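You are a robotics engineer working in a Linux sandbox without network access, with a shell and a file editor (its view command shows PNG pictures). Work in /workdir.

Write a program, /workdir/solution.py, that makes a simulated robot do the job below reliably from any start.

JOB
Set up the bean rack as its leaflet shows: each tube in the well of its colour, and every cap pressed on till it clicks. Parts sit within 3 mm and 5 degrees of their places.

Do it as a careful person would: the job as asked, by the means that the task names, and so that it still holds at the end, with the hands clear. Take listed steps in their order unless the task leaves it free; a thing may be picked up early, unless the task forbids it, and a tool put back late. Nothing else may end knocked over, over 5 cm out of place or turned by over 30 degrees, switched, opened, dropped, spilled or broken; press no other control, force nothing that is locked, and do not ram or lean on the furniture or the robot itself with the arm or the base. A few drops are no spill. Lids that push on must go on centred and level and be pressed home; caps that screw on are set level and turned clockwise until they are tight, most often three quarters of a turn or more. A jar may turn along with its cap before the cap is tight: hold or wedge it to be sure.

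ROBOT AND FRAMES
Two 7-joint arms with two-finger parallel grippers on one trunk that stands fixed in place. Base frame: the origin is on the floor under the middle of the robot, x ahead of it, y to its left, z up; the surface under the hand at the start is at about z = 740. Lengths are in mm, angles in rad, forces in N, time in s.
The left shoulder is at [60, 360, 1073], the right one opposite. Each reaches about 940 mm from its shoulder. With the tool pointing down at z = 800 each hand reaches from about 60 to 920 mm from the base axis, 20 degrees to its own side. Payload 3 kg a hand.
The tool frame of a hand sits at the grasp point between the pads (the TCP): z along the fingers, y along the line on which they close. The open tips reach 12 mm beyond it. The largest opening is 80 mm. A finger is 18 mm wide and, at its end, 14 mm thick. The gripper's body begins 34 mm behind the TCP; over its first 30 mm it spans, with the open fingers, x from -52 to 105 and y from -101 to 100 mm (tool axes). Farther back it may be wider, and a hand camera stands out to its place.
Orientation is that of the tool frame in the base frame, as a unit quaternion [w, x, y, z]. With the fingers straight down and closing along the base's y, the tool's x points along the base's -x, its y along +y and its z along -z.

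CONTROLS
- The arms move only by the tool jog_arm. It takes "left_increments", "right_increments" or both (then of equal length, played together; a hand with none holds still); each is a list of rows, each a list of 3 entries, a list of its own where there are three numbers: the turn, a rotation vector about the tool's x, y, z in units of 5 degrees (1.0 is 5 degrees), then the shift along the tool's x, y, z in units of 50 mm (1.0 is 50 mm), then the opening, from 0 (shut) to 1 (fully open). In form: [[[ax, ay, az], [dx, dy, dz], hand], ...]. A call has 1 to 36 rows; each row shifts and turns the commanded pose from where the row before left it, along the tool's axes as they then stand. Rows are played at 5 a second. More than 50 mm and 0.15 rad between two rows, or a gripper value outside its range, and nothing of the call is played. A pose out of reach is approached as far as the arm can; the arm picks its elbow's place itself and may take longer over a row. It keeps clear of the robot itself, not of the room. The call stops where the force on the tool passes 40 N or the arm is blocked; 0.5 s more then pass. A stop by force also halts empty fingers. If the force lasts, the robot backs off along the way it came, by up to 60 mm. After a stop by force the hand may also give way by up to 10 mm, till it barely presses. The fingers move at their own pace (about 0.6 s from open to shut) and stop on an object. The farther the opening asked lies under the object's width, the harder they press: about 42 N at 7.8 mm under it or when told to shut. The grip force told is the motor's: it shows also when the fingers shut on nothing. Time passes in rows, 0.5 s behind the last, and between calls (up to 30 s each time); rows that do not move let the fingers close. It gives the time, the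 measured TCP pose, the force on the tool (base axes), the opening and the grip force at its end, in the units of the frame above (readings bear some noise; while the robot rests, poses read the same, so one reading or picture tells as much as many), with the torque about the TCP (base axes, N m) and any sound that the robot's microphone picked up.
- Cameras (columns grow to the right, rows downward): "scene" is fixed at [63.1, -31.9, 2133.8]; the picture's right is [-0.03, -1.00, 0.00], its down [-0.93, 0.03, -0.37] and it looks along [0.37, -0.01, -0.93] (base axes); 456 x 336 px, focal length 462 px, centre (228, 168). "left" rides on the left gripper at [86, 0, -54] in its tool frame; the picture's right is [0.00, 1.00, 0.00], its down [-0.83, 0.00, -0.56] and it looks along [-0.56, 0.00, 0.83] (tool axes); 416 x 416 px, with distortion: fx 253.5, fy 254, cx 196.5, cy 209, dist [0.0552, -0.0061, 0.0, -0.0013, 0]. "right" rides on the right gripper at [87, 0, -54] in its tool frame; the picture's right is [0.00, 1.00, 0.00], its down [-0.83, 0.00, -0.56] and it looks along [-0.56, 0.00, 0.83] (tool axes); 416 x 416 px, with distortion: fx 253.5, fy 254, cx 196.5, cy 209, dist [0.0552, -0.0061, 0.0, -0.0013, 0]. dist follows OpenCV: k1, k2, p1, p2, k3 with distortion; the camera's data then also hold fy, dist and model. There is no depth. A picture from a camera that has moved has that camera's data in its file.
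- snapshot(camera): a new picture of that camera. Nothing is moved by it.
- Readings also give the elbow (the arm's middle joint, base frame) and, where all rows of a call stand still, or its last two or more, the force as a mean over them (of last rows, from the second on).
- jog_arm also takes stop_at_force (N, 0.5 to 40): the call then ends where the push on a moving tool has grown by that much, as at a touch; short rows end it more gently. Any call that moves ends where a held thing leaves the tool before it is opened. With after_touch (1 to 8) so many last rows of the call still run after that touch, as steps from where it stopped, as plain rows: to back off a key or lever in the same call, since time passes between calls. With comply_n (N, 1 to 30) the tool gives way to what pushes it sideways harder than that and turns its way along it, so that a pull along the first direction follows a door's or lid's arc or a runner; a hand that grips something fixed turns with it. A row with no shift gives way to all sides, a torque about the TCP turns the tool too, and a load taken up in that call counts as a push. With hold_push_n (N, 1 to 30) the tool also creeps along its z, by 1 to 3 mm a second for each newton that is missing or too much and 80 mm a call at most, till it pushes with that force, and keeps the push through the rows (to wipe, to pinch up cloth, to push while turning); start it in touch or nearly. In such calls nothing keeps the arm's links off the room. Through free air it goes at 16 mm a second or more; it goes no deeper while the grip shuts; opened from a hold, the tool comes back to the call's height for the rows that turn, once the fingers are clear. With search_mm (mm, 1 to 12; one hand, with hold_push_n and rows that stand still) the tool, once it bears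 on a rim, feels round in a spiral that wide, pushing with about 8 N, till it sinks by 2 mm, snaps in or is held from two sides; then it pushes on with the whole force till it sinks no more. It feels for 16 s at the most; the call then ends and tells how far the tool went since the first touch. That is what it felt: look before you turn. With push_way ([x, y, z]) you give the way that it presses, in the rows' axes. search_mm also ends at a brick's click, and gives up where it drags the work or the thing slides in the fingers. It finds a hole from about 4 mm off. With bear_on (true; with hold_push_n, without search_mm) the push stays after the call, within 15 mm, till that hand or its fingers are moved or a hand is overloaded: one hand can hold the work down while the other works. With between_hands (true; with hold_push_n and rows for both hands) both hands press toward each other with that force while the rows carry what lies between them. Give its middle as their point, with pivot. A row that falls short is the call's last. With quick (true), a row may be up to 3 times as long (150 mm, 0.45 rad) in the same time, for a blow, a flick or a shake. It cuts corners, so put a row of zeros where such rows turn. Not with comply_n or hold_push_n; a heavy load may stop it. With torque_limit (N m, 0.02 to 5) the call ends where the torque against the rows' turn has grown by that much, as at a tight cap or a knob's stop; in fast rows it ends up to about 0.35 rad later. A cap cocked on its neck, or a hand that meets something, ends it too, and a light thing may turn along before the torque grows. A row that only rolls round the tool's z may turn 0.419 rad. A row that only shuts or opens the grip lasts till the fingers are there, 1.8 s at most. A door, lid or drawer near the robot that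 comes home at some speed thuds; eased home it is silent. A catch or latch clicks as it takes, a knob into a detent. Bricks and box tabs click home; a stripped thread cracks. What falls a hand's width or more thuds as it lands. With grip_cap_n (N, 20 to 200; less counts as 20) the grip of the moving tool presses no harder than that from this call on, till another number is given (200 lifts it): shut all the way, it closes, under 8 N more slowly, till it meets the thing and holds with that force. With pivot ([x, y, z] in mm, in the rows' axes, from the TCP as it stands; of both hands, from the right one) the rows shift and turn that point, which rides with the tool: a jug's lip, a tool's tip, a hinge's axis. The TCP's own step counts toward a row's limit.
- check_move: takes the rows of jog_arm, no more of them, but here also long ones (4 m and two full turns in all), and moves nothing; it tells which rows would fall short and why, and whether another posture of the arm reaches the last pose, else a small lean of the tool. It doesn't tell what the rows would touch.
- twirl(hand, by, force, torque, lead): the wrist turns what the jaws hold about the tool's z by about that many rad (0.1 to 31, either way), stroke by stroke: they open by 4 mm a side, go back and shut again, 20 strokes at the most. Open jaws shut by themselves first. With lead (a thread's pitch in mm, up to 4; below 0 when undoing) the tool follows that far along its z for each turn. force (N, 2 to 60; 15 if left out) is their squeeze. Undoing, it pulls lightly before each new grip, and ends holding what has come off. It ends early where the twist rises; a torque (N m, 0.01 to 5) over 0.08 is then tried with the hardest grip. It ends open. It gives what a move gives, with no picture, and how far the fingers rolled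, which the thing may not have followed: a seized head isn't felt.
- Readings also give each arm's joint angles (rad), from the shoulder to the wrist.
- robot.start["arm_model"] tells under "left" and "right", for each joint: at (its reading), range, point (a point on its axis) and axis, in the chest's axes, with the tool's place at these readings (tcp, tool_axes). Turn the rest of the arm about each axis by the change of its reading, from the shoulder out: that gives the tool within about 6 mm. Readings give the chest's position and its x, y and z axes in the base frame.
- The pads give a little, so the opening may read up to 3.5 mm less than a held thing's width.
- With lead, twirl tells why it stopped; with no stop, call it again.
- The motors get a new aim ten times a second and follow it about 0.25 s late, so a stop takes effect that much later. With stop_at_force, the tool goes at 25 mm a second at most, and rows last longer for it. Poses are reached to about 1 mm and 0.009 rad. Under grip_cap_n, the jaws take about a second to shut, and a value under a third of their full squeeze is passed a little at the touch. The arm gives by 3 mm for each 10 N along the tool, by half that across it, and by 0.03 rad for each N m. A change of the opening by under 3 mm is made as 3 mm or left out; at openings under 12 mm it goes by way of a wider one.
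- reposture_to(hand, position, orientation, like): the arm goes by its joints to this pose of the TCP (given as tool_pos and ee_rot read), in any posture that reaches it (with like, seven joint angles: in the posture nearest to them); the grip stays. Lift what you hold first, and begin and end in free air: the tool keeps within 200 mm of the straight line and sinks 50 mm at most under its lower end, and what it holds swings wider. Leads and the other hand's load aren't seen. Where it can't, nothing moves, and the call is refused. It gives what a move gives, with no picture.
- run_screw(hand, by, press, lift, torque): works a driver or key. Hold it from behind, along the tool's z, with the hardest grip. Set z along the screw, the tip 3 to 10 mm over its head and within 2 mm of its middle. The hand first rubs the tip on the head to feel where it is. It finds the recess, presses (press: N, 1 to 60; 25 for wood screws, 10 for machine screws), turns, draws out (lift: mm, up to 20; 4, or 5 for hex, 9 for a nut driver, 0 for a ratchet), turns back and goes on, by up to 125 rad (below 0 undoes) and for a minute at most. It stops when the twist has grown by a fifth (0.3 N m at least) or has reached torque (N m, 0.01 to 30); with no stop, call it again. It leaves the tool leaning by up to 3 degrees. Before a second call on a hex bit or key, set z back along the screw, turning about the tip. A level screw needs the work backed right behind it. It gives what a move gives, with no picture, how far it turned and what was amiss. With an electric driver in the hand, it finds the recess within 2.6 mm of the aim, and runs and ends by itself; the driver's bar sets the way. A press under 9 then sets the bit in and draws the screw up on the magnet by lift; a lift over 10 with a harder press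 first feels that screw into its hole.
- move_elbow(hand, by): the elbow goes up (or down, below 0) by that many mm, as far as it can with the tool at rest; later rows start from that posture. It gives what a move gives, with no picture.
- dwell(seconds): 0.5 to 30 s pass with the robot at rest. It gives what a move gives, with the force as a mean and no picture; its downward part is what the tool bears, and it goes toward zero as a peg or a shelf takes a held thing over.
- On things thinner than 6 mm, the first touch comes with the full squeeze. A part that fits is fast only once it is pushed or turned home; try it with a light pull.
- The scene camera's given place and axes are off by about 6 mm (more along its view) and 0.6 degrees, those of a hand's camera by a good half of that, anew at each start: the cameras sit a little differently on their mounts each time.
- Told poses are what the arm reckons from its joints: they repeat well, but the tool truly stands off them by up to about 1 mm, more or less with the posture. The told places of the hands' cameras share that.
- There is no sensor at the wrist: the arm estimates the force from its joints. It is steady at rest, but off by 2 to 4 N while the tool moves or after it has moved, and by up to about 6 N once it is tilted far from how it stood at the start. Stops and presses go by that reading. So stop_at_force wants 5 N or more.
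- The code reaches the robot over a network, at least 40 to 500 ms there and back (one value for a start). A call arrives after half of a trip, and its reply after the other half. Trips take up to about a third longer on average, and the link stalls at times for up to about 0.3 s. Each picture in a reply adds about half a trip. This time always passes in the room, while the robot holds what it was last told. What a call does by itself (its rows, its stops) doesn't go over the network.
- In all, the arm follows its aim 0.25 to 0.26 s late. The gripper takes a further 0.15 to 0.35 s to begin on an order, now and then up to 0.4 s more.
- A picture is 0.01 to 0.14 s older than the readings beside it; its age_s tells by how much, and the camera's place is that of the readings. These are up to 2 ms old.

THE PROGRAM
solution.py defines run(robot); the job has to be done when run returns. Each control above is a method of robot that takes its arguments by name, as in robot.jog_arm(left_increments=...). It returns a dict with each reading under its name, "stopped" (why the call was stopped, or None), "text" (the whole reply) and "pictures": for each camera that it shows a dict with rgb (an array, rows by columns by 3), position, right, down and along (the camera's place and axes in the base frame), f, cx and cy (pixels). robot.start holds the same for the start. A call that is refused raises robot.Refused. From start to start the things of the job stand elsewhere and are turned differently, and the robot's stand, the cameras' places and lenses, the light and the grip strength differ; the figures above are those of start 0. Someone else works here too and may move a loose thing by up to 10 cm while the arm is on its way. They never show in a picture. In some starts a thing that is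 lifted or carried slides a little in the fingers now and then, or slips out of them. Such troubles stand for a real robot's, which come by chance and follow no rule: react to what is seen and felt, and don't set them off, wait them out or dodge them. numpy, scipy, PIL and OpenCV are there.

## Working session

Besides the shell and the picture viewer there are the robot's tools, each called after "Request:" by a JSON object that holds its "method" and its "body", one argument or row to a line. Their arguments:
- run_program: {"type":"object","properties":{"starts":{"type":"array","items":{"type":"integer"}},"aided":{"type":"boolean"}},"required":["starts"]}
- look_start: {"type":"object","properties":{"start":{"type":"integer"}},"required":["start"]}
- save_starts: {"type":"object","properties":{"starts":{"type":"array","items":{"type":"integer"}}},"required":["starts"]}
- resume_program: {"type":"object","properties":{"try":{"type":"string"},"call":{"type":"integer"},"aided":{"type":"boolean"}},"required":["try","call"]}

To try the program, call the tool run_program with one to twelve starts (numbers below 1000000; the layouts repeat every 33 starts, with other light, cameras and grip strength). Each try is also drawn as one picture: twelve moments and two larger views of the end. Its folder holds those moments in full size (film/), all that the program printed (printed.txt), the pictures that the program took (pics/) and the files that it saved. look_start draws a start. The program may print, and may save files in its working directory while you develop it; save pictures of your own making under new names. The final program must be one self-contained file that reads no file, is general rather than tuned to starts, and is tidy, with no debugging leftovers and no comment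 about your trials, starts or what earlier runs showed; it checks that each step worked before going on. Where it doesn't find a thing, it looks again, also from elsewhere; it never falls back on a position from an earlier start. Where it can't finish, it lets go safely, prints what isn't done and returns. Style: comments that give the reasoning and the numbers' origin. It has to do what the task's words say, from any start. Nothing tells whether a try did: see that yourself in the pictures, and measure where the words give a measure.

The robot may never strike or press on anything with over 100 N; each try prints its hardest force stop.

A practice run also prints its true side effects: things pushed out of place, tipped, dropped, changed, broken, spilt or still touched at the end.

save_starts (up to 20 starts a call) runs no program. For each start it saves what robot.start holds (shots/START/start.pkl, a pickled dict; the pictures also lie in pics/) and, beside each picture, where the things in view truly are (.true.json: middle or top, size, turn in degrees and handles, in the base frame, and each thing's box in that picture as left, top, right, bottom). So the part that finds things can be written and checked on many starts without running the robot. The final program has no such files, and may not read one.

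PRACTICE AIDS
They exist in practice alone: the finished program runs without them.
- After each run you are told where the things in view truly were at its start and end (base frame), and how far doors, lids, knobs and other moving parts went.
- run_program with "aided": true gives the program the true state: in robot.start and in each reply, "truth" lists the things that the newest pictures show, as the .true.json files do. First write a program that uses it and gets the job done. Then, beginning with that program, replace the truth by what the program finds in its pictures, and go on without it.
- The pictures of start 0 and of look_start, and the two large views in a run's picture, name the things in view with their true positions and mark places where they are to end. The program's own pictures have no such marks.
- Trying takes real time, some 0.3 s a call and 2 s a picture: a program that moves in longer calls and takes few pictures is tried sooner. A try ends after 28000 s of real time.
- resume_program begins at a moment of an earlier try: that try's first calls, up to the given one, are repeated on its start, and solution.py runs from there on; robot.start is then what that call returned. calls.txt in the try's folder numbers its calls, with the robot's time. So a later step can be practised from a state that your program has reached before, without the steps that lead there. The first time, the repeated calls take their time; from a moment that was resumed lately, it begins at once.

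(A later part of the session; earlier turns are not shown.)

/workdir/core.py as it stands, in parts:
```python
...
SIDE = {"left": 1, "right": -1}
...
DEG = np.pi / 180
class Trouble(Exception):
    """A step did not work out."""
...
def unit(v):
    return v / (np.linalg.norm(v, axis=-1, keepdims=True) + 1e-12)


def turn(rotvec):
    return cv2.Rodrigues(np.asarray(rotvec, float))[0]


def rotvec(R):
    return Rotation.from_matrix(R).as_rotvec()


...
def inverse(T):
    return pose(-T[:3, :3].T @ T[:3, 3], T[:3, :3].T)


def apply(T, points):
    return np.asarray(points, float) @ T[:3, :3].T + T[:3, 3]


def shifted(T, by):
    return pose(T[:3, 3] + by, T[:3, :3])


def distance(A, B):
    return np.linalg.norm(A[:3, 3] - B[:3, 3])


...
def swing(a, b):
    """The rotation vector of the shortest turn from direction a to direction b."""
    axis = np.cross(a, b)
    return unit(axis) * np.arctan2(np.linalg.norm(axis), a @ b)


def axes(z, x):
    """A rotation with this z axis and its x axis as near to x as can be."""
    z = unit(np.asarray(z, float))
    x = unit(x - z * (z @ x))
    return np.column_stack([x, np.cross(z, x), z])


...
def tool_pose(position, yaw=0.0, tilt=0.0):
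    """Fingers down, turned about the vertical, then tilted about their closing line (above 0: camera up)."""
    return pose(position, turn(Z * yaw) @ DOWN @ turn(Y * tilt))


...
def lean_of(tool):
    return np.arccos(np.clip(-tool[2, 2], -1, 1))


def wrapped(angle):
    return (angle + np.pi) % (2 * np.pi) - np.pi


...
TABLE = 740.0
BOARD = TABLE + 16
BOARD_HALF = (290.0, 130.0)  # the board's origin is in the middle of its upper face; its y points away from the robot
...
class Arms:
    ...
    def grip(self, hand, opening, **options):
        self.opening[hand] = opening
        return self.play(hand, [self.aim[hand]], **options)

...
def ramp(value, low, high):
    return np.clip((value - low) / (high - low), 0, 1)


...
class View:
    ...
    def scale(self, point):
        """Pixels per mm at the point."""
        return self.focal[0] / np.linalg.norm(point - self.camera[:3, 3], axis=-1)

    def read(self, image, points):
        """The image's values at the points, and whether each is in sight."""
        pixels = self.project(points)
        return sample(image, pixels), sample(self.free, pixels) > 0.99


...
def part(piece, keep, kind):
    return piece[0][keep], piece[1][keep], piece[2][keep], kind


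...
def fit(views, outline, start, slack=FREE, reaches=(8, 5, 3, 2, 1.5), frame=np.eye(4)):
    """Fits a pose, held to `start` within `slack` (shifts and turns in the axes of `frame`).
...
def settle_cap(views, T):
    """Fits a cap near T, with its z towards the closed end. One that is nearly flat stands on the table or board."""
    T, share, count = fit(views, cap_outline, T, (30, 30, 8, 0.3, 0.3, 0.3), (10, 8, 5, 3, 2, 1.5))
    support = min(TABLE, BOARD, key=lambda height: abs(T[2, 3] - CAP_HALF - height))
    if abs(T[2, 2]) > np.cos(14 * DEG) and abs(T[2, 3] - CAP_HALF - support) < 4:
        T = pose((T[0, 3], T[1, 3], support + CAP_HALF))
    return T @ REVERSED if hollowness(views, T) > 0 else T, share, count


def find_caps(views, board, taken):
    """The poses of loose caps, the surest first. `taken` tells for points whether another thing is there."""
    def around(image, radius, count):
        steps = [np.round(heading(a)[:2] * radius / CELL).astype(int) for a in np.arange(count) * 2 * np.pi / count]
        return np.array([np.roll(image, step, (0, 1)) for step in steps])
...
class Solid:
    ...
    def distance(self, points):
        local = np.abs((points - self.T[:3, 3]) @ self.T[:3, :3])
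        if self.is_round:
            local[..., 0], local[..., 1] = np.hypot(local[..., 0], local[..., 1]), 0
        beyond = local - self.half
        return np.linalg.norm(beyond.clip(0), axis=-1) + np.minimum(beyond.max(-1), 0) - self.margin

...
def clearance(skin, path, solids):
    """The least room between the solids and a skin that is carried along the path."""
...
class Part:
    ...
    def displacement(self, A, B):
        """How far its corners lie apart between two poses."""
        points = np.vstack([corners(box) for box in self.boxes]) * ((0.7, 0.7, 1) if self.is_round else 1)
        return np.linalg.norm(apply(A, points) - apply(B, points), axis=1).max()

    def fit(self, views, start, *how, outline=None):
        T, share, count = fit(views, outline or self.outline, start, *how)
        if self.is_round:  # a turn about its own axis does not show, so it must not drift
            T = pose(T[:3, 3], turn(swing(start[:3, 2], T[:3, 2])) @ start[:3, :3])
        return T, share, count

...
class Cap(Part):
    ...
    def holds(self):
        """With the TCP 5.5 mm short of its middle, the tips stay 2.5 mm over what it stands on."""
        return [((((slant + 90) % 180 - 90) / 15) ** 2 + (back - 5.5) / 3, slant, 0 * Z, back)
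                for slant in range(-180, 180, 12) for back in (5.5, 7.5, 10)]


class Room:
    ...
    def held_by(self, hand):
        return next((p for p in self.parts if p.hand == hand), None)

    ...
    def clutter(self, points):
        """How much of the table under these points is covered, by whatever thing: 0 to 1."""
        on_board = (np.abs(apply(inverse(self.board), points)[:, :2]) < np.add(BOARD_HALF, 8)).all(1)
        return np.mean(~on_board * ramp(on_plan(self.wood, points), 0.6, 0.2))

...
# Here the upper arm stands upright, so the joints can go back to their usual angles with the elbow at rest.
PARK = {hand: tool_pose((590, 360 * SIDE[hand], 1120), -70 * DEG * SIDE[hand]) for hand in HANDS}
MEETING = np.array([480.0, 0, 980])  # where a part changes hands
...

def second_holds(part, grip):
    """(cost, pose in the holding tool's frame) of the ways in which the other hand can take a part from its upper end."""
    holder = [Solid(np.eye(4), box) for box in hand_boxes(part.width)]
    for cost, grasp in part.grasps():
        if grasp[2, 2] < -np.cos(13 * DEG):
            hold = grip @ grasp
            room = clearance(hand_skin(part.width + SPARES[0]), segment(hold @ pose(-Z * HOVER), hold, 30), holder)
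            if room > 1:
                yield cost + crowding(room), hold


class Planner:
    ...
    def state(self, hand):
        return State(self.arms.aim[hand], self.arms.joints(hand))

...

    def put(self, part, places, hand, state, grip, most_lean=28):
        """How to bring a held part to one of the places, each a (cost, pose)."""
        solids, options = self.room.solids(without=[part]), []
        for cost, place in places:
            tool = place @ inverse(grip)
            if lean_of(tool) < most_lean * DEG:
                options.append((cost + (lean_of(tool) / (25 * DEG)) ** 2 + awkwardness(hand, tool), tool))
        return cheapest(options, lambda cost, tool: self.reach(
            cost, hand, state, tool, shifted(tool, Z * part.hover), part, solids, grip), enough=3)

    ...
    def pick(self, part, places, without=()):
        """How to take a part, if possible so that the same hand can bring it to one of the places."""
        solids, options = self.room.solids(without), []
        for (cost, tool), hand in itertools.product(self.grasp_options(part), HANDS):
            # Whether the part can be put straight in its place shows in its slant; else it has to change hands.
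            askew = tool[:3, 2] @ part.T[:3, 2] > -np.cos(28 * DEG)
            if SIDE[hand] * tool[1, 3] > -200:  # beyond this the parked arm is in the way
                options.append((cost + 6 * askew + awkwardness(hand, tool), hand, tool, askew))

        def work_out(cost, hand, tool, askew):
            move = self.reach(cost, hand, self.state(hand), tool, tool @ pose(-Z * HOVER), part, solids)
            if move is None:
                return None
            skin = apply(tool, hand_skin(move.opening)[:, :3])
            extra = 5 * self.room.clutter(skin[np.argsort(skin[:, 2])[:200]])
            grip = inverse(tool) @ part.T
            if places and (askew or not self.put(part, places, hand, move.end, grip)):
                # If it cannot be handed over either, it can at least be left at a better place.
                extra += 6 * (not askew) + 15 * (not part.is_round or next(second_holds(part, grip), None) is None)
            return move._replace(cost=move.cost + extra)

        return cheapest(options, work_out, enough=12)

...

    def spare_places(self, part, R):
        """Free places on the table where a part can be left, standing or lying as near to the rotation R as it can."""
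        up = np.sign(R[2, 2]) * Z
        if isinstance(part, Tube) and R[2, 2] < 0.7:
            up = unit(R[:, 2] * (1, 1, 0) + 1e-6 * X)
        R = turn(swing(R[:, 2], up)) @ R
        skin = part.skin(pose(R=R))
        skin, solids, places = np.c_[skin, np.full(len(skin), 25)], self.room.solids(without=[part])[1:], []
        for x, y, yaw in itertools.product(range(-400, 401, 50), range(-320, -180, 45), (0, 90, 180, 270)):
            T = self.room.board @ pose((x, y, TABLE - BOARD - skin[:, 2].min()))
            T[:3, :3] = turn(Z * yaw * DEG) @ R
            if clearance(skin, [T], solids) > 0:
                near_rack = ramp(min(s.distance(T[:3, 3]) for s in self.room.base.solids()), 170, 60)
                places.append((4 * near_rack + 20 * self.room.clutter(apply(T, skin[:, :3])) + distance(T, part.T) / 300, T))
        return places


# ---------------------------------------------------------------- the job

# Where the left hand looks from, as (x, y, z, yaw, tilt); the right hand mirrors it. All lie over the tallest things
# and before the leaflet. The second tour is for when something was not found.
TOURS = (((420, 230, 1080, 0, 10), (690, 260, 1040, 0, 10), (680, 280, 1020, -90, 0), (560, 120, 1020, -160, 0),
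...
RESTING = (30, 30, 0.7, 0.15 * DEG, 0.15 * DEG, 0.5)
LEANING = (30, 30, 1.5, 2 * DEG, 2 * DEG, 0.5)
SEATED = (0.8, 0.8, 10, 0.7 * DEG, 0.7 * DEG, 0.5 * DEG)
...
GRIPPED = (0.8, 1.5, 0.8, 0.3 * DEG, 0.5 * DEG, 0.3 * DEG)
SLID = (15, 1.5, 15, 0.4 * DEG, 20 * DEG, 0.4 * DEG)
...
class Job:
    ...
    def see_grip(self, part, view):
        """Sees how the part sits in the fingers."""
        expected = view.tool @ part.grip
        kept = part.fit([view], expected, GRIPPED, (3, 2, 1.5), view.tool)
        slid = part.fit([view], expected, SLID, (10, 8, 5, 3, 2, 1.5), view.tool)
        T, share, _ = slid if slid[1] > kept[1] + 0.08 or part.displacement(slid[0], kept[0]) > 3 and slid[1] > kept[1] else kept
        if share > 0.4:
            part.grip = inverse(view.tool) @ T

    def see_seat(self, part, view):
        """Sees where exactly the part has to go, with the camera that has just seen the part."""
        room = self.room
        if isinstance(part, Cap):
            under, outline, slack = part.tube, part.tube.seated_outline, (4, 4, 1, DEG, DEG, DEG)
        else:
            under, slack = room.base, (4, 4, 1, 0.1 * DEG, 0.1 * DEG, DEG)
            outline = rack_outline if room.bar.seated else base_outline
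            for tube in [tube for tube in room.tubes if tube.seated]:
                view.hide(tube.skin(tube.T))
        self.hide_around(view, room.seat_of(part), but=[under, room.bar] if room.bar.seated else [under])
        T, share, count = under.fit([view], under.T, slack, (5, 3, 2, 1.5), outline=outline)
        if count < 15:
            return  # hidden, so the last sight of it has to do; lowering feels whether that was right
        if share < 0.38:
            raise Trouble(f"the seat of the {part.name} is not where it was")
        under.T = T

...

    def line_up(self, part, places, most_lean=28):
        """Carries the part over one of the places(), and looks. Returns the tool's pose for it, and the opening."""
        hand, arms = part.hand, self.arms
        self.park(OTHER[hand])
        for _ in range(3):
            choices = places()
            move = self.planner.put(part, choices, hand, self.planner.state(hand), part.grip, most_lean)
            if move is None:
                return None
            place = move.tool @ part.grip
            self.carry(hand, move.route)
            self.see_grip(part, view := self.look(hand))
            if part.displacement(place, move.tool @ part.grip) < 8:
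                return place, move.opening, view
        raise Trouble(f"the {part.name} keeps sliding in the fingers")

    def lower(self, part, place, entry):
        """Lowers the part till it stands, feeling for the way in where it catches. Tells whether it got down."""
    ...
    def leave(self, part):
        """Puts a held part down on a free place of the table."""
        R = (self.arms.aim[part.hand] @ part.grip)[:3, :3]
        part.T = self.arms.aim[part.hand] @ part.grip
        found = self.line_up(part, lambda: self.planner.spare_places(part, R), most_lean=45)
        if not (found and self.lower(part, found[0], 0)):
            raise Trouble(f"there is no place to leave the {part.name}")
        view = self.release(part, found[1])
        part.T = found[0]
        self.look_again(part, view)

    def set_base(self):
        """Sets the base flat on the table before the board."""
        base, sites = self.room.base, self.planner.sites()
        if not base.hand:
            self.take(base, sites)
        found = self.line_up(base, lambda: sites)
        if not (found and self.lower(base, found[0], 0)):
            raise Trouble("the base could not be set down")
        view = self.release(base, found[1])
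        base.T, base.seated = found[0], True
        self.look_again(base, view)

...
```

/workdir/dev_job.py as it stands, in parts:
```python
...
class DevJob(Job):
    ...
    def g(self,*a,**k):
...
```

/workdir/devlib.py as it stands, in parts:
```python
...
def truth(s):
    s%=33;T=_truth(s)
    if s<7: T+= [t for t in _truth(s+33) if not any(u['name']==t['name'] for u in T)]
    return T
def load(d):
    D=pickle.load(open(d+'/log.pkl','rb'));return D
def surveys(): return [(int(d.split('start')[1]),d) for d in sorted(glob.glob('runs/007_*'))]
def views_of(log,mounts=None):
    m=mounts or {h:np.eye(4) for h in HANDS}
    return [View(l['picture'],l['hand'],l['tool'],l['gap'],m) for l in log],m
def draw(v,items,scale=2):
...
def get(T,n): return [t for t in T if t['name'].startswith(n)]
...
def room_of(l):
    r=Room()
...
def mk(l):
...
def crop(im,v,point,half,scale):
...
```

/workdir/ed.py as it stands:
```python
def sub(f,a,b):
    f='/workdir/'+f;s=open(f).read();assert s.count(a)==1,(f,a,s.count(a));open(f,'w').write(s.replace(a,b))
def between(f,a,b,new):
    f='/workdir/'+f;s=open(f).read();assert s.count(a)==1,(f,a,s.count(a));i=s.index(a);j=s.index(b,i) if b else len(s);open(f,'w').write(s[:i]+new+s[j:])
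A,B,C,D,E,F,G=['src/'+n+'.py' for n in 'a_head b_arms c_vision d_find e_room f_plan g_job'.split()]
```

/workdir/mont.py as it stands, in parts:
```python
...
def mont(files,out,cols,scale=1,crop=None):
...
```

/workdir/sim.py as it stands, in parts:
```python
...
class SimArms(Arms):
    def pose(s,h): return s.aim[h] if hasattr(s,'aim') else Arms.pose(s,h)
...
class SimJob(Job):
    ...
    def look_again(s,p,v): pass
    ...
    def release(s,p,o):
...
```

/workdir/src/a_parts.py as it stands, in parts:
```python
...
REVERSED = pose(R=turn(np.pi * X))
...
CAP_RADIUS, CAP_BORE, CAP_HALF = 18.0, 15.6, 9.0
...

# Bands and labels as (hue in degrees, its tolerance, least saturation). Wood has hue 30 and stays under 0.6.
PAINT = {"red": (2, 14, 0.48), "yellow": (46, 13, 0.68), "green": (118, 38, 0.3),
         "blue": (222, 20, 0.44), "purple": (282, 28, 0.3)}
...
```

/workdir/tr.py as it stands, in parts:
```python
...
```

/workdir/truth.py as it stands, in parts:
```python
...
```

```bash
cd /workdir && cat > t.py <<'E'
from ed import *
sub(F,'tool_pose((590, 360 * SIDE[hand], 1120), -70 * DEG * SIDE[hand])','tool_pose((605, 330 * SIDE[hand], 1170), -60 * DEG * SIDE[hand])')
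sub(F,'SIDE[hand] * tool[1, 3] > -200:','SIDE[hand] * tool[1, 3] > -170:')
between(F,'''    def spare_places(''',None,'''    def spare_places(self, part, R):
        """Roomy places on the table or the board where a part can be left, turned as near to the rotation R as it can."""
        room = self.room
        solids, places = room.solids(without=[part]), []
        flat = resting(part, R)
        slant = rotvec(R @ flat.T)
        # A cap falls flat by itself from up to 63 degrees, which spares the hand from leaning so far.
        tilts = [a for a in (0, 18, 36, 50) if a == 0 or isinstance(part, Cap) and a * DEG < np.linalg.norm(slant) + 0.1]
        for x, y in itertools.product(range(-300, 301, 50), (-300, -255, -210, -60, 0, 60)):
            spot = apply(room.board, (x, y, 0 if abs(y) < BOARD_HALF[1] else TABLE - BOARD))
            # The hand's body needs 110 mm round it, and both arms work best 560 mm before their shoulders.
            crowd = ramp(min(s.distance(spot + 35 * Z) for s in solids[2:] if s.top > BOARD + 12), 130, 30)
            cost = 6 * crowd + (spot[0] - 600) ** 2 / 200 ** 2 + (abs(spot[1]) - 170) ** 2 / 120 ** 2
            for yaw, tilt in itertools.product((0, 90, 180, 270), tilts):
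                T = pose(spot, turn(Z * yaw * DEG) @ turn(unit(slant) * tilt * DEG) @ flat)
                skin = part.skin(T)
                rise = Z * (spot[2] - skin[:, 2].min())
                if clearance(np.c_[skin, np.full(len(skin), 15)], [pose(rise + 17 * Z)], solids) > 0:
                    places.append((cost + tilt / 12 + 20 * room.clutter(skin), shifted(T, rise)))
        return places
''')
sub(F,'''def second_holds(''','''def resting(part, R):
    """The rotation nearest to R in which the part rests on a level top."""
    up = Z if R[2, 2] > -0.3 else -Z
    if isinstance(part, Tube) and abs(R[2, 2]) < 0.7:
        up = unit(R[:, 2] * (1, 1, 0))
    return turn(swing(R[:, 2], up)) @ R


def second_holds(''')
between(G,'''        """Puts a held part down on a free place of the table."""''','''    def set_base''','''        """Puts a held part down on a free place."""
        places = self.planner.spare_places(part, (self.arms.aim[part.hand] @ part.grip)[:3, :3])
        found = self.line_up(part, lambda: places)
        if not (found and self.lower(part, found[0], 0)):
            raise Trouble(f"there is no place to leave the {part.name}")
        place, opening, _ = found
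        view = self.release(part, opening)
        part.T = pose(place[:3, 3], resting(part, place[:3, :3]))
        part.T = shifted(part.T, Z * (part.skin(place)[:, 2].min() - part.skin(part.T)[:, 2].min()))
        self.look_again(part, view)

''')
sub(G,'def line_up(self, part, places, most_lean=28):','def line_up(self, part, places):')
sub(G,'self.planner.state(hand), part.grip, most_lean)','self.planner.state(hand), part.grip)')
sub(F,'def put(self, part, places, hand, state, grip, most_lean=28):','def put(self, part, places, hand, state, grip):')
sub(F,'if lean_of(tool) < most_lean * DEG:','if lean_of(tool) < MOST_LEAN:')
sub(F,'> -np.cos(28 * DEG)','> -np.cos(MOST_LEAN)')
sub(F,'''BALL = ''','''MOST_LEAN = 32 * DEG  # of the hand while it puts a part down
BALL = ''')
sub(E,'for slant in range(-180, 180, 12) for back in (5.5, 7.5, 10)]','for slant in range(-180, 180, 6) for back in (5.5, 7.5, 10)]')
E
python3 t.py; OMP_NUM_THREADS=1 timeout 570 python3 sim.py 4,12,14,16,25,26,31,8,10 v
```

```text
12! 33s e385 bas:Ly-90l6 >y-90l6 gui:Ly-90l0 >y-90l0 red:Ly-60l0 >y-75l0 ROOM(yel) gre:Ly-45l0 LEAVE >y-45l0 @680,200 yel:Ly87l0 [y-100l45]Ry97l52 >y90l0 R gre:Ly-60l0 >y-90l0 blu:Ly-45l0 >y-90l0 pur:Ly-95l12 LEAVE >y-95l12 @680,200 pur:Ly-95l0 [y-100l45]Ry97l52 R >y90l0 cap:Ry60l0 >y90l0 cap:Ry166l26 >y105l12 cap:Ry60l0 >y90l0 cap:Ry45l0 [y30l90]Ly-104l84 >y-105l6 cap:Ry75l24 >y75l6 
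4 42s e460 bas:Ry90l0 >y90l0 gui:Ry90l0 >y90l0 red:Ly-90l0 >y-90l0 yel:Ly-60l0 >y-90l0 gre:Ly-60l0 >y-90l0 blu:Ly-60l0 >y-90l0 pur:Ly-60l0 >y-105l0 cap:Ry166l31 >y120l6 cap:Ry60l0 >y90l0 cap:Ly165l30 [y-90l45]Ry0l105 R >y75l0 cap:Ry45l0 >y90l0 cap:Ry60l0 >y90l0 
14! 37s e357 bas:Ly-89l0 >y-89l0 gui:Ly-89l0 >y-89l0 red:Ly-60l0 >y-89l0 ROOM(yel) pur:Ly-60l0 LEAVE >y-60l0 @687,151 yel:Ly178l24 LEAVE >y-92l24 @625,300 yel:Ly-92l0 [y-100l45]Ry97l52 R >y91l0 gre:Ly178l0 [y-100l45]Ry97l52 R >y91l0 R blu:Ly179l12 [y-100l45]Ry97l52 R >y91l12 pur:Ly-60l0 >y-104l0 cap:Ry60l0 >y106l0 cap:Ry-179l24 >y106l12 cap:Ry45l0 >y91l0 cap:Ry60l0 >y91l0 cap:Ry60l0 >y91l0 
16! 32s e429 bas:Ly-87l0 >y-90l0 gui:Ry90l0 >y90l0 red:Ly-60l0 >y-105l0 yel:Ry178l24 LEAVE >y88l24 @640,-100 yel:Ry88l0 [y100l45]Ly-97l52 R >y-105l0 gre:Ly-75l0 >y-105l0 blu:Ly-75l0 >y-90l0 pur:Ly-174l12 [y-100l45]Ry97l52 R >y120l12 cap:Ry180l30 >y105l6 cap:Ry104l20 >y75l18 cap:Ry60l0 >y105l0 cap:Ry45l0 >y105l0 cap:Ry60l0 >y105l0 R 
26 26s e318 bas:Ly-90l0 >y-90l0 gui:Ly-90l0 >y-90l0 red:Ly-60l0 >y-90l0 yel:Ly-60l0 >y-90l0 gre:Ly-79l12 [y60l60]Ry104l59 >y105l12 R blu:Ly-45l0 >y-105l0 pur:Ly-103l0 [y-100l45]Ry97l52 >y90l0 cap:Ry45l0 [y30l90]Ly-104l84 >y-90l6 cap:Ry45l0 [y30l90]Ly-104l84 R >y-105l6 R cap:Ly-0l6 >y-120l30 cap:Ry60l0 >y90l0 cap:Ry60l0 >y90l0 
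25! 39s e382 bas:Ry-89l18 >y91l18 gui:Ry91l0 >y91l0 red:Ly-60l0 >y-104l0 ROOM(yel) blu:Ly-45l24 LEAVE >y-45l24 @474,229 yel:Ly-180l24 LEAVE >y-90l24 @687,33 yel:Ly-90l0 [y-90l45]Ry90l45 R >y91l0 gre:Ly-75l0 >y-89l0 blu:Ly-60l0 >y-89l0 pur:Ly-60l0 >y-89l0 cap:Ry30l0 >y76l0 cap:Ry30l0 >y91l0 cap:Ry60l0 >y91l0 cap:Ry167l23 >y106l12 cap:Ry75l0 >y106l0 
8! 18s e420 ROOM(bas) blu:Ly-75l0 LEAVE >y-75l0 @426,183 bas:Ry9l1 >y91l6 gui:Ry91l0 >y91l0 red:Ly-60l0 >y-104l0 yel:Ly-60l0 >y-104l0 gre:Ly-60l0 >y-104l0 blu:Ly-75l0 >y-89l0 pur:Ly-60l0 >y-89l0 cap:Ry45l0 >y91l0 cap:Ry45l0 >y91l0 cap:Ry45l0 >y91l0 cap:Ry45l0 >y106l0 cap:Ry60l0 >y106l0 
31! 30s e423 bas:Ry91l0 >y91l0 gui:Ry91l0 >y91l0 red:Ly-178l0 [y-90l45]Ry90l45 R >y91l0 yel:Ly-60l0 >y-89l0 gre:Ly3l0 [y-100l30]Ry92l64 R >y91l0 R blu:Ly4l12 [y-100l45]Ry70l63 R >y76l0 pur:Ly179l24 LEAVE >y-91l24 @585,184 pur:Ly-91l0 [y-100l45]Ry97l52 R >y91l0 cap:Ry45l0 >y106l0 cap:Ry60l0 >y106l0 cap:Ry16l26 >y91l6 R cap:Ry1l16 >y76l18 cap:Ry45l0 >y91l0 
10! 16s e257 ROOM(bas) pur:Ly-75l0 LEAVE >y-75l0 @485,150 bas:Ly-80l6 >y-90l6 gui:Ly-90l0 >y-90l0 red:Ly-45l0 >y-90l0 yel:Ly-45l0 >y-90l0 gre:Ly-45l0 >y-90l0 blu:Ly87l0 [y-100l45]Ry97l52 >y90l0 pur:Ly-75l0 >y-75l0 cap:Ry60l0 >y75l0 cap:Ry75l0 >y90l0 cap:Ry60l0 >y90l0 cap:Ry90l23 >y90l12 cap:Ry75l0 >y90l0 R 
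```

```bash
cd /workdir && cp core.py /tmp/core_sim.py && (OMP_NUM_THREADS=1 nohup sh -c "sed 's/Pool(2)/Pool(1)/' sim.py > sim1.py; python3 sim1.py all; python3 sim1.py rev" > data/sim_out.txt 2>&1 &) ; sleep 3; cat > t.py <<'E'
from devlib import *
# leaning caps: survey estimate against the physical pose
E=[]
for s,d in surveys():
    T=truth(s);caps=[t for t in get(T,'tube cap') if 10<t['tilt']<150]
    if not caps: continue
    V,m=views_of(load(d)['log']);tt=get(T,'rack parts')[0];board=pose((*tt['centre'][:2],BOARD),turn(Z*tt['yaw']*DEG))
    for t in caps:
        l=apply(inverse(board),t['centre']);b=(np.abs(l[:2])-BOARD_HALF);k=b.argmax()
        E.append((t['tilt'],b[k],b[1-k],t['centre'][2]))
E=np.array(E);print(len(E));print(E[np.argsort(E[:,0])].T)
E
OMP_NUM_THREADS=1 python3 t.py; python3 tr.py runs/017_start67 9 2; python3 tr.py runs/017_start73 9 1
```

```text
11
[[  30.   33.   33.   35.   36.   36.   37.   37.   37.   37.   38.]
 [  16.   14.    4.   13.   13.   13.   12.   13.    5.   12.   13.]
 [ -46.  -19.   -1. -267. -223. -238. -122.  -93.   -7. -232. -183.]
 [ 757.  757.  757.  758.  758.  758.  758.  758.  758.  758.  758.]]
 #163 reposture_to left [ 424. 411.3 1069.8] F[ 0.3 0.7 -0.3] gap80.0 stopped (left hand): the arm was blocked; the commanded pose is now the measured
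 fit see_grip v40 d[ 0.6 0.4 -0.4] r[-0. 0.4 -0. ] sh0.68 n38
 fit see_grip v40 d[ 3.9 1. -1.4] r[ -0. -19.5 -0. ] sh0.88 n26
 #165 t375 hand_over cap:red tube
 #167 reposture_to left [ 401.9 418.8 1070.5] F[0.4 0.4 1.9] gap80.0 stopped (left hand): the arm was blocked; the commanded pose is now the measured 
 #167 t378 leave cap:red tube
 #169 reposture_to left [ 406.4 421.6 1074.2] F[1.4 1.2 0.8] gap80.0 stopped (left hand): the arm was blocked; the commanded pose is now the measured 
 !! leave Trouble('there is no place to leave the cap:red tube')
 !! hand_over Trouble('there is no place to leave the cap:red tube')
 !! step Trouble('there is no place to leave the cap:red tube')

#169 t383 survey
 #171 reposture_to right [ 399.9 -430.2 1080.1] F[-0.1 0.4 -0.3] gap35.2 
 #186 left [ 500.8 313.7 1054.4] F[ 0.7 -0.5 1.5] gap80.0 stop10
 !! survey Trouble('the left arm did not get there: stop10

 hollow look_again -0.07
 #156 t364 close_on cap:yellow tube right [ 512.8 -241.4 761.1] y61 l25
 gap 35.3 grip [-1. 0. 6.3] q [ 0.7 0.5 -0.4 2.4 1.6 0.6 -2.2]
 fit see_grip v41 d[ 1.1 0.1 -2. ] r[-0. 0.1 -0. ] sh0.50 n36
 fit see_grip v41 d[ 4.5 -0.2 -3.1] r[ 0. -22.4 0. ] sh0.78 n23
 #162 t377 hand_over cap:yellow tube
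 #162 t377 leave cap:yellow tube
 !! leave Trouble('there is no place to leave the cap:yellow tube')
 !! hand_over Trouble('there is no place to leave the cap:yellow tube')
 !! step Trouble('there is no place to leave the cap:yellow tube')
```

```bash
cd /workdir && cat > t12.py <<'E'
from devlib import *
from mont import mont
ims=[]
for d in sorted(glob.glob(sys.argv[1])):
    L=load(d)['log']
    for i,l in enumerate(L[:-1]):
        if l['tag']=='take' and L[i+1]['tag'] in('line_up','hand_over'):
            r=room_of(l);r2=room_of(L[i+1]);u2=r2.held_by(l['hand'])
            if u2 not in r2.caps: continue
            u=r.caps[r2.caps.index(u2)]
            if abs(u.T[2,2])>0.98: continue
            t=min(get(l['truth'],'tube cap'),key=lambda t:np.linalg.norm(t['centre']-u.T[:3,3]))
            v=mk(l);T=u2.T;w=mk(L[i+1]);G=w.tool@u2.grip
            print(d[-2:],i,'true',t['centre'],t['tilt'],'survey',u.T[:3,3],round(np.degrees(np.arccos(u.T[2,2]))),'close',T[:3,3],round(np.degrees(np.arccos(T[2,2]))))
            ims+=[crop(draw(v,[(cap_outline,T)],2),v,T[:3,3],90,2),cv2.resize(crop(draw(w,[(cap_outline,G)],2),w,G[:3,3],130,2),(180,180))]
mont(ims,'m.png',8,1.1)
E
OMP_NUM_THREADS=1 python3 t12.py 'runs/017_*'
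```

```text
66 124 true [492.0, -90.0, 757.0] 31 survey [493.  -90.2 756.2] 30 close [492.4 -89.9 755.3] 31
67 39 true [497.0, -197.0, 758.0] 36 survey [ 502.1 -197.   756.3] 46 close [ 499.3 -197.1  756.9] 45
70 36 true [547.0, -144.0, 758.0] 37 survey [ 547.6 -143.1  756.2] 37 close [ 547.8 -143.3  755.4] 36
73 36 true [497.0, 23.0, 758.0] 35 survey [496.1  24.2 757.3] 35 close [495.8  23.3 756.8] 34
73 40 true [513.0, -244.0, 757.0] 35 survey [ 515.1 -238.6  755.6] 47 close [ 513.5 -239.1  756.1] 49
75 64 true [529.0, -254.0, 757.0] 33 survey [ 528.7 -244.7  753.3] 46 close [ 528.8 -247.8  753.7] 45
76 107 true [657.0, -204.0, 758.0] 35 survey [ 660.1 -199.   754.7] 43 close [ 659.5 -200.6  767.1] 43
```

View /workdir/m.png

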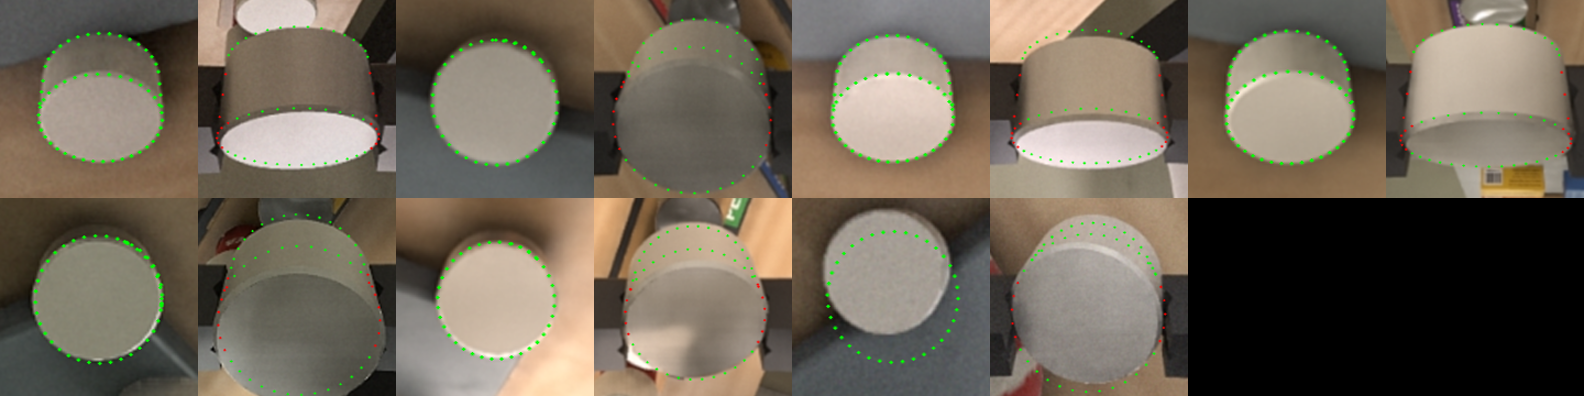

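```bash
cd /workdir && cat > t.py <<'E'
from ed import *
between(D,'''    support = min(TABLE, BOARD, key=lambda height: abs(T[2, 3] - CAP_HALF - height))''','''    return T @ REVERSED if hollowness''','''    support = min(TABLE, BOARD, key=lambda height: abs(T[2, 3] - CAP_HALF - height))
    tilt = np.arccos(min(1, abs(T[2, 2])))
    if tilt < 14 * DEG and abs(T[2, 3] - CAP_HALF - support) < 4:
        T = pose((T[0, 3], T[1, 3], support + CAP_HALF))
    elif 24 * DEG < tilt < 58 * DEG and abs(T[2, 3] - LEANING_HEIGHT) < 7:
        # Its shaded wall hardly shows, which makes it look steeper than it can be.
        frame = pose((T[0, 3], T[1, 3], LEANING_HEIGHT), axes(Z, T[:3, 2] * np.sign(T[2, 2])))
        T = fit(views, cap_outline, frame @ pose(R=turn(Y * LEANING_TILT)), (30, 30, 0.3, 3 * DEG, 0.3 * DEG, 0.3),
                (8, 5, 3, 2, 1.5), frame)[0]
''')
sub('src/a_parts.py','''
# Bands and labels''','''LEANING_TILT = 35 * DEG  # within 5 degrees, when it leans from the table on the board's edge
LEANING_HEIGHT = TABLE + CAP_RADIUS * np.sin(LEANING_TILT) + CAP_HALF * np.cos(LEANING_TILT)

# Bands and labels''')
sub(G,'LEANING = (30, 30, 1.5, 2 * DEG, 2 * DEG, 0.5)','LEANING = (30, 30, 0.7, DEG, DEG, 0.5)')
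E
python3 t.py; cat > t.py <<'E'
from devlib import *
for d in sorted(glob.glob('runs/017_*'))+[d for s,d in surveys()]:
    L=load(d)['log'];s=int(d.split('start')[1]);caps=[t for t in get(truth(s),'tube cap') if 10<t['tilt']<150]
    if not caps: continue
    if '017' in d: n=next(i for i,l in enumerate(L) if l['tag']!='tour');V=[mk(dict(l,mounts=L[n]['mounts'])) for l in L[:n]]
    else: V,m=views_of(L)
    tt=get(truth(s),'rack parts')[0];board=pose((*tt['centre'][:2],BOARD),turn(Z*tt['yaw']*DEG));o=[]
    for t in caps:
        spot=np.array(t['centre'])+(2,-2,2);near=[v for v in V if v.scale(spot)>0.45 and v.read(v.free,spot)[1]]
        local = apply(inverse(board), spot);beyond = np.abs(local[:2]) - BOARD_HALF;outward = board[:3, beyond.argmax()] * np.sign(local[beyond.argmax()])
        T,sh,n=settle_cap(near,pose(spot, axes(Z + 0.7 * outward, outward)))
        o.append(f"{T[:3,3]-t['centre']} t{np.degrees(np.arccos(T[2,2])):.0f}/{t['tilt']} az{np.degrees(wrapped(np.arctan2(T[1,2],T[0,2])-np.arctan2(outward[1],outward[0]))):.0f} b{np.sort(beyond)[0]:.0f} {sh:.2f}")
    print(s,' | '.join(o))
E
OMP_NUM_THREADS=1 python3 t.py
```

```text
66 [1.2 0.  0.1] t34/31 az-2 b-177 0.94 | [-0.3  0.2  0.4] t35/34 az-27 b-8 0.95
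67 [ 0.1 -0.6 -0.4] t35/37 az-1 b-91 0.97
68 [ 0.1  0.6 -1. ] t35/35 az1 b-265 0.97
70 [-0.5  0.9 -1.2] t36/37 az0 b-152 0.98
72 [ 0.8  0.5 -1. ] t36/36 az1 b-167 0.98 | [-0.2  0.8 -0.7] t37/40 az0 b-269 0.94
73 [-1.1  1.2  0.4] t35/35 az-33 b-5 0.95 | [-0.8  1.2 -0.4] t35/35 az-3 b-261 0.96
75 [0.8 0.6 0.2] t35/33 az2 b-21 0.92 | [ 0.9  0.5 -0.8] t35/37 az2 b-124 0.90
76 [ 0.5  1.3 -0.9] t34/35 az-1 b-49 0.90
34 [-0.9  1.6 -0.5] t35/37 az-1 b-91 0.42
35 [-0.8  1.4 -0.8] t35/35 az-2 b-265 0.68
42 [0.4 0.5 1.1] t35/33 az1 b-21 0.64 | [2.1 0.7 0.3] t35/37 az-2 b-124 0.83
45 [-1.2  0.5 -1.5] t35/37 az-1 b-230 0.61 | [ 0.9  0.7 -6.5] t33/30 az3 b-48 0.71
46 [ 0.6 -0.  -0.7] t36/38 az-4 b-181 0.92
48 [-1.1 -2.7 -7.9] t21/33 az30 b1 0.37
49 [0.9 4.1 0.6] t35/36 az7 b-236 0.47 | [5.7 1.5 7.3] t35/37 az-28 b-9 0.46
59 [-2.9  1.8 -1.2] t36/36 az-0 b-225 0.81
```

```bash
cd /workdir && cat > t.py <<'E'
from ed import *
between(G,'''        expected = view.tool @ part.grip
''','''    def see_seat''','''        def merit(result):  # the share alone would favour poses that show few edges
            return (result[1] - 0.3) * result[2]

        best = part.fit([view], view.tool @ part.grip, GRIPPED, (3, 2, 1.5), view.tool)
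        kept, least = best[0], 1.12 * merit(best) + 1
        for angle in (0, -10, 10, -20, 20):
            start = view.tool @ pose(R=turn(Y * angle * DEG)) @ part.grip
            slid = part.fit([view], start, SLID, (5, 3, 2, 1.5) if angle else (10, 8, 5, 3, 2, 1.5), view.tool)
            if merit(slid) > max(merit(best), least):
                best = slid
        if best[1] > 0.4:
            part.grip = inverse(view.tool) @ best[0]

''')
sub(G,'kept, least = best[0], 1.12 * merit(best) + 1','least = 1.12 * merit(best) + 1')
E
python3 t.py; cat > t13.py <<'E'
from devlib import *
from mont import mont
ims=[];n=0
for d in sorted(glob.glob(sys.argv[1])):
    L=load(d)['log']
    for i,l in enumerate(L):
        if l['tag']=='line_up' or l['tag']=='hand_over' and L[i-1]['tag']!='hand_over':
            r=room_of(l);u=r.held_by(l['hand'])
            if u is None: continue
            v=mk(l);g=u.grip;Job.see_grip(None,u,v);n+=1
            if u.displacement(g,u.grip)>2.5:
                G=v.tool@u.grip;_,sh,c=u.fit([v],G,GRIPPED,(1.5,),v.tool);_,sh0,c0=u.fit([v],v.tool@g,GRIPPED,(3,2,1.5),v.tool)
                print(len(ims),d[-2:],i,u.name[:3],(u.grip-g)[:3,3],f"r{np.degrees(rotvec(u.grip[:3,:3]@g[:3,:3].T))[1]:.0f} {sh0:.2f}/{c0} -> {sh:.2f}/{c}")
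                im=draw(v,[(u.outline,G)],2)
                ims.append(cv2.resize(crop(im,v,G[:3,3],150,2) if u.is_round else im,(200,200),interpolation=cv2.INTER_AREA))
print(n);mont(ims,'m.png',8,1)
E
OMP_NUM_THREADS=1 python3 t13.py 'runs/017_*'
```

```text
0 66 40 yel [ 2.7  1.1 -0.1] r-9 0.39/64 -> 0.53/57
1 66 41 yel [0.9 0.5 4.1] r-17 0.41/68 -> 0.59/58
2 66 42 yel [ 1.8 -0.6  1. ] r-6 0.48/60 -> 0.84/58
3 67 40 cap [ 1.6  0.6 -2.1] r11 0.68/38 -> 0.92/36
4 70 37 cap [ 0.6  0.6 -2.2] r2 0.72/36 -> 1.00/35
5 71 39 red [ 1.5 -0.3 -2.1] r-0 0.77/62 -> 0.95/62
6 72 54 yel [-0.1 -1.   0.6] r1 0.92/61 -> 0.95/62
7 73 41 cap [ 3.4 -0.  -4.9] r12 0.50/36 -> 0.91/34
8 75 18 gui [-0.   0.6  3.3] r-1 0.42/77 -> 0.61/82
9 75 65 cap [ 4.8 -0.5 -3.9] r15 0.51/41 -> 0.92/39
10 75 66 cap [-9.4  1.   2.2] r18 0.55/40 -> 0.95/38
11 76 108 cap [1.5 0.6 0.1] r16 0.65/40 -> 0.83/42
12 77 68 pur [2.2 0.4 9.9] r4 0.29/59 -> 0.53/60
13 77 69 pur [ 1.8 -0.6 10.4] r5 0.30/60 -> 0.54/61
14 77 70 pur [-2.7 -0.1 10.4] r-11 0.48/60 -> 0.87/63
15 77 71 pur [-0.5  0.1  6.7] r-15 0.45/65 -> 0.91/64
16 77 88 pur [-1.3  0.4  5.7] r-14 0.44/62 -> 0.72/61
17 77 89 pur [ 1.4 -1.3  3.9] r-5 0.32/63 -> 0.91/64
160
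```

View /workdir/m.png

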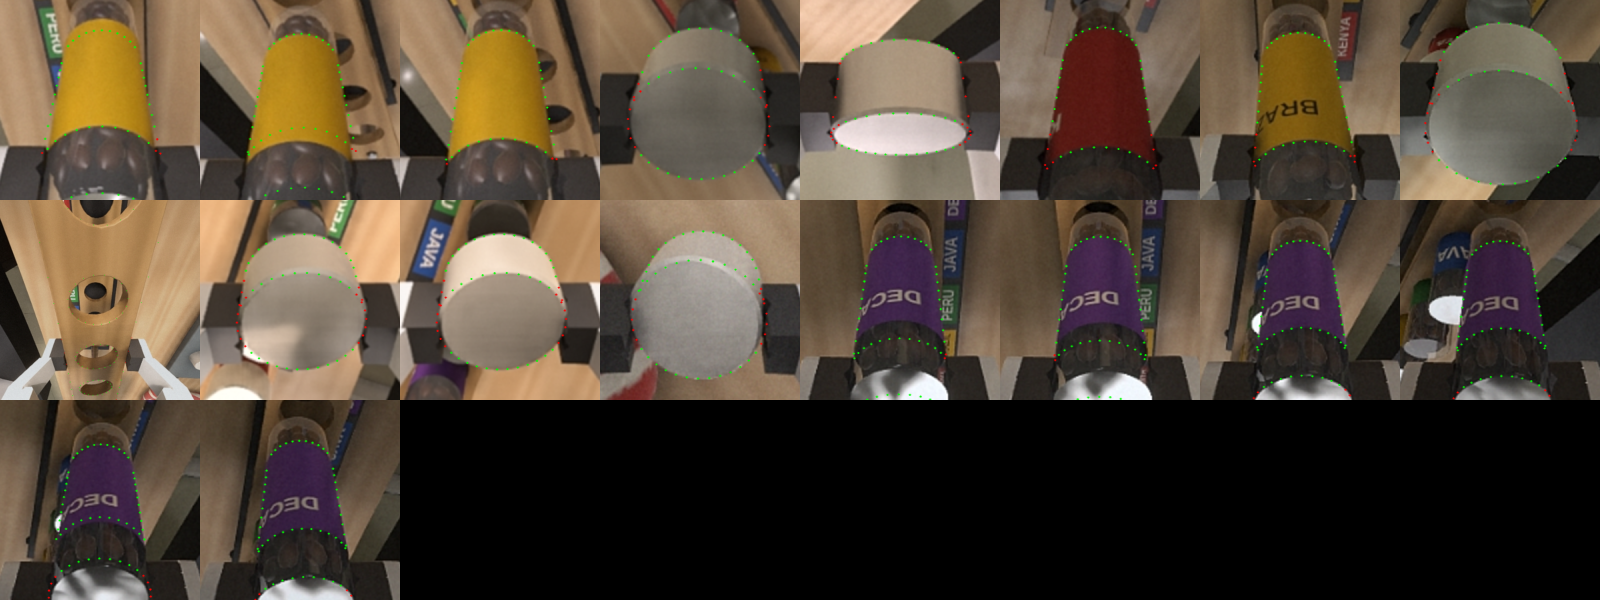

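```bash
cd /workdir && cat > t.py <<'E'
from ed import *
sub(G,'''        for angle in (0, -10, 10, -20, 20):
            start = view.tool @ pose(R=turn(Y * angle * DEG)) @ part.grip
            slid = part.fit([view], start, SLID, (5, 3, 2, 1.5) if angle else (10, 8, 5, 3, 2, 1.5), view.tool)
''','''        for angle, along, across in itertools.product((0, -10, 10, -20, 20), (0, 6, 12, 18, -6), (0, -7, 7)):
            start = view.tool @ pose((across, 0, along), turn(Y * angle * DEG)) @ part.grip
            slid = part.fit([view], start, SLID, (5, 3, 2, 1.5), view.tool)
''')
sub(G,'''            if merit(slid) > max(merit(best), least):
                best = slid
''','''            if merit(slid) > max(merit(best), least):
                best = slid
            if best[1] > 0.85:
                break
''')
E
python3 t.py; cat > t13.py <<'E'
from devlib import *
from mont import mont
ims=[];n=0;t0=time.time();E=[]
for d in sorted(glob.glob(sys.argv[1])):
    L=load(d)['log']
    for i,l in enumerate(L):
        if l['tag']=='line_up' or l['tag']=='hand_over' and L[i-1]['tag']!='hand_over':
            r=room_of(l);u=r.held_by(l['hand'])
            if u is None: continue
            v=mk(l);g=u.grip;Job.see_grip(None,u,v);n+=1;G=v.tool@u.grip
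            off={'bas':(0,-6,13.5),'gui':(0,0,-5)}.get(u.name[:3],(0,0,0));c=apply(G,off)
            t=min([t for t in l['truth'] if 'board' not in t['name']],key=lambda t:np.linalg.norm(t['centre']-c));e=c-t['centre'];te=np.degrees(np.arccos(G[2,2]))-t['tilt']
            if np.linalg.norm(e)<30: E.append([*e,te])
            if u.displacement(g,u.grip)>2.5 or 30>np.linalg.norm(e)>2.8 or abs(te)>4:
                _,sh,c=u.fit([v],G,GRIPPED,(1.5,),v.tool);_,sh0,c0=u.fit([v],v.tool@g,GRIPPED,(3,2,1.5),v.tool)
                print(len(ims),d[-2:],i,u.name[:3],(u.grip-g)[:3,3],f"r{np.degrees(rotvec(u.grip[:3,:3]@g[:3,:3].T))[1]:.0f} {sh0:.2f}/{c0} -> {sh:.2f}/{c} ERR",e,round(te))
                im=draw(v,[(u.outline,G)],2)
                ims.append(cv2.resize(crop(im,v,G[:3,3],150,2) if u.is_round else im,(200,200),interpolation=cv2.INTER_AREA))
print(n,time.time()-t0,np.std(E,0),np.median(E,0));mont(ims,'m.png',8,1)
E
OMP_NUM_THREADS=1 python3 t13.py 'runs/017_*'
```

```text
0 66 40 yel [-0.6  1.3  9.7] r0 0.39/64 -> 0.92/63 ERR [ 1.  -1.3 -0.5] 0
1 66 41 yel [-1.1  0.4  5.8] r-11 0.41/68 -> 0.83/60 ERR [ 1.5 -1.   0.1] 0
2 66 42 yel [-0.8 -0.6  5.1] r-3 0.48/60 -> 0.95/62 ERR [ 1.2 -1.1  0.3] 0Traceback (most recent call last):
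  File "/workdir/t13.py", line 12, in <module>
    t=min([t for t in l['truth'] if 'board' not in t['name']],key=lambda t:np.linalg.norm(t['centre']-c));e=c-t['centre'];te=np.degrees(np.arccos(G[2,2]))-t['tilt']
ValueError: min() iterable argument is empty
```

```bash
cd /workdir && sed -i "s/t=min(\[t for t in l\['truth'\] if 'board' not in t\['name'\]\],/t=min([t for t in l['truth'] if 'board' not in t['name']]+[dict(centre=np.zeros(3),tilt=np.degrees(np.arccos(G[2,2])))],/" t13.py; OMP_NUM_THREADS=1 python3 t13.py 'runs/017_*'; cat data/sim_out.txt | cut -c1-400
```

```text
0 66 40 yel [-0.6  1.3  9.7] r0 0.39/64 -> 0.92/63 ERR [ 1.  -1.3 -0.5] 0
1 66 41 yel [-1.1  0.4  5.8] r-11 0.41/68 -> 0.83/60 ERR [ 1.5 -1.   0.1] 0
2 66 42 yel [-0.8 -0.6  5.1] r-3 0.48/60 -> 0.95/62 ERR [ 1.2 -1.1  0.3] 0
3 67 40 cap [ 1.5  0.6 -2. ] r11 0.68/38 -> 0.92/36 ERR [-0.3  0.5  0.3] 3
4 70 37 cap [ 0.6  0.6 -2.2] r2 0.72/36 -> 1.00/35 ERR [-0.9  0.5 -0.5] 0
5 71 39 red [ 1.5 -0.3 -2.1] r-0 0.77/62 -> 0.95/62 ERR [-0.5 -0.3  0.7] 0
6 72 45 gui [ 0.1 -0.1 -0.6] r-0 0.66/99 -> 0.66/99 ERR [-0.9  0.1 -0.8] -178
7 72 54 yel [-0.1 -1.   0.6] r1 0.92/61 -> 0.95/62 ERR [-0.7  0.5 -0.1] 0
8 73 41 cap [ 3.2  0.  -4.8] r12 0.50/36 -> 0.91/34 ERR [-0.4  0.6  0.1] 3
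9 75 18 gui [-0.   0.6  3.3] r-1 0.42/77 -> 0.62/82 ERR [-0.2  0.4 -0.7] -5
10 75 65 cap [ 4.9 -0.4 -3.9] r15 0.51/41 -> 0.92/39 ERR [ 0.6  0.2 -1.4] 3
11 75 66 cap [-7.2  0.8  3. ] r-15 0.55/40 -> 0.88/24 ERR [-0.7  2.8 -0.9] -2
12 76 52 blu [-6.9 -0.5  0.8] r-8 0.47/17 -> 0.67/15 ERR [-0.9 -4.7  5.6] -6
13 76 108 cap [1.5 0.6 0.1] r16 0.65/40 -> 0.83/42 ERR [-1.   0.  -2.5] 0
14 77 60 gre [-0.1  0.1 -0.3] r-0 0.62/13 -> 0.62/13 ERR [ 0.2  4.1 -6.7] -91
15 77 62 gre [ 0.5  0.5 -0. ] r-1 0.77/60 -> 0.75/60 ERR [-0.5 -1.6 -7.4] -179
16 77 68 pur [ 0.2  0.3 16.1] r-0 0.29/59 -> 0.91/64 ERR [-0.9 -0.2 -0.6] 0
17 77 69 pur [ 0.4 -0.7 15.1] r-0 0.30/60 -> 0.89/64 ERR [-1.1 -0.7 -1.1] 0
18 77 70 pur [-2.6 -0.1 10.6] r-10 0.48/60 -> 0.89/63 ERR [-0.4 -0.5 -0.7] -1
19 77 71 pur [-0.5  0.   6.8] r-15 0.45/65 -> 0.91/64 ERR [-0.5 -0.6 -1.3] -1
20 77 88 pur [-2.6  0.4  7.5] r-11 0.44/62 -> 0.89/63 ERR [-0.7 -0.9 -1. ] 0
21 77 89 pur [ 1.4 -1.3  3.9] r-5 0.32/63 -> 0.91/64 ERR [-1.  -1.  -0.3] -1
160 29.852596044540405 [ 0.6  0.9  1.2 21.1] [ 0.   0.2 -0.2  0.2]
```

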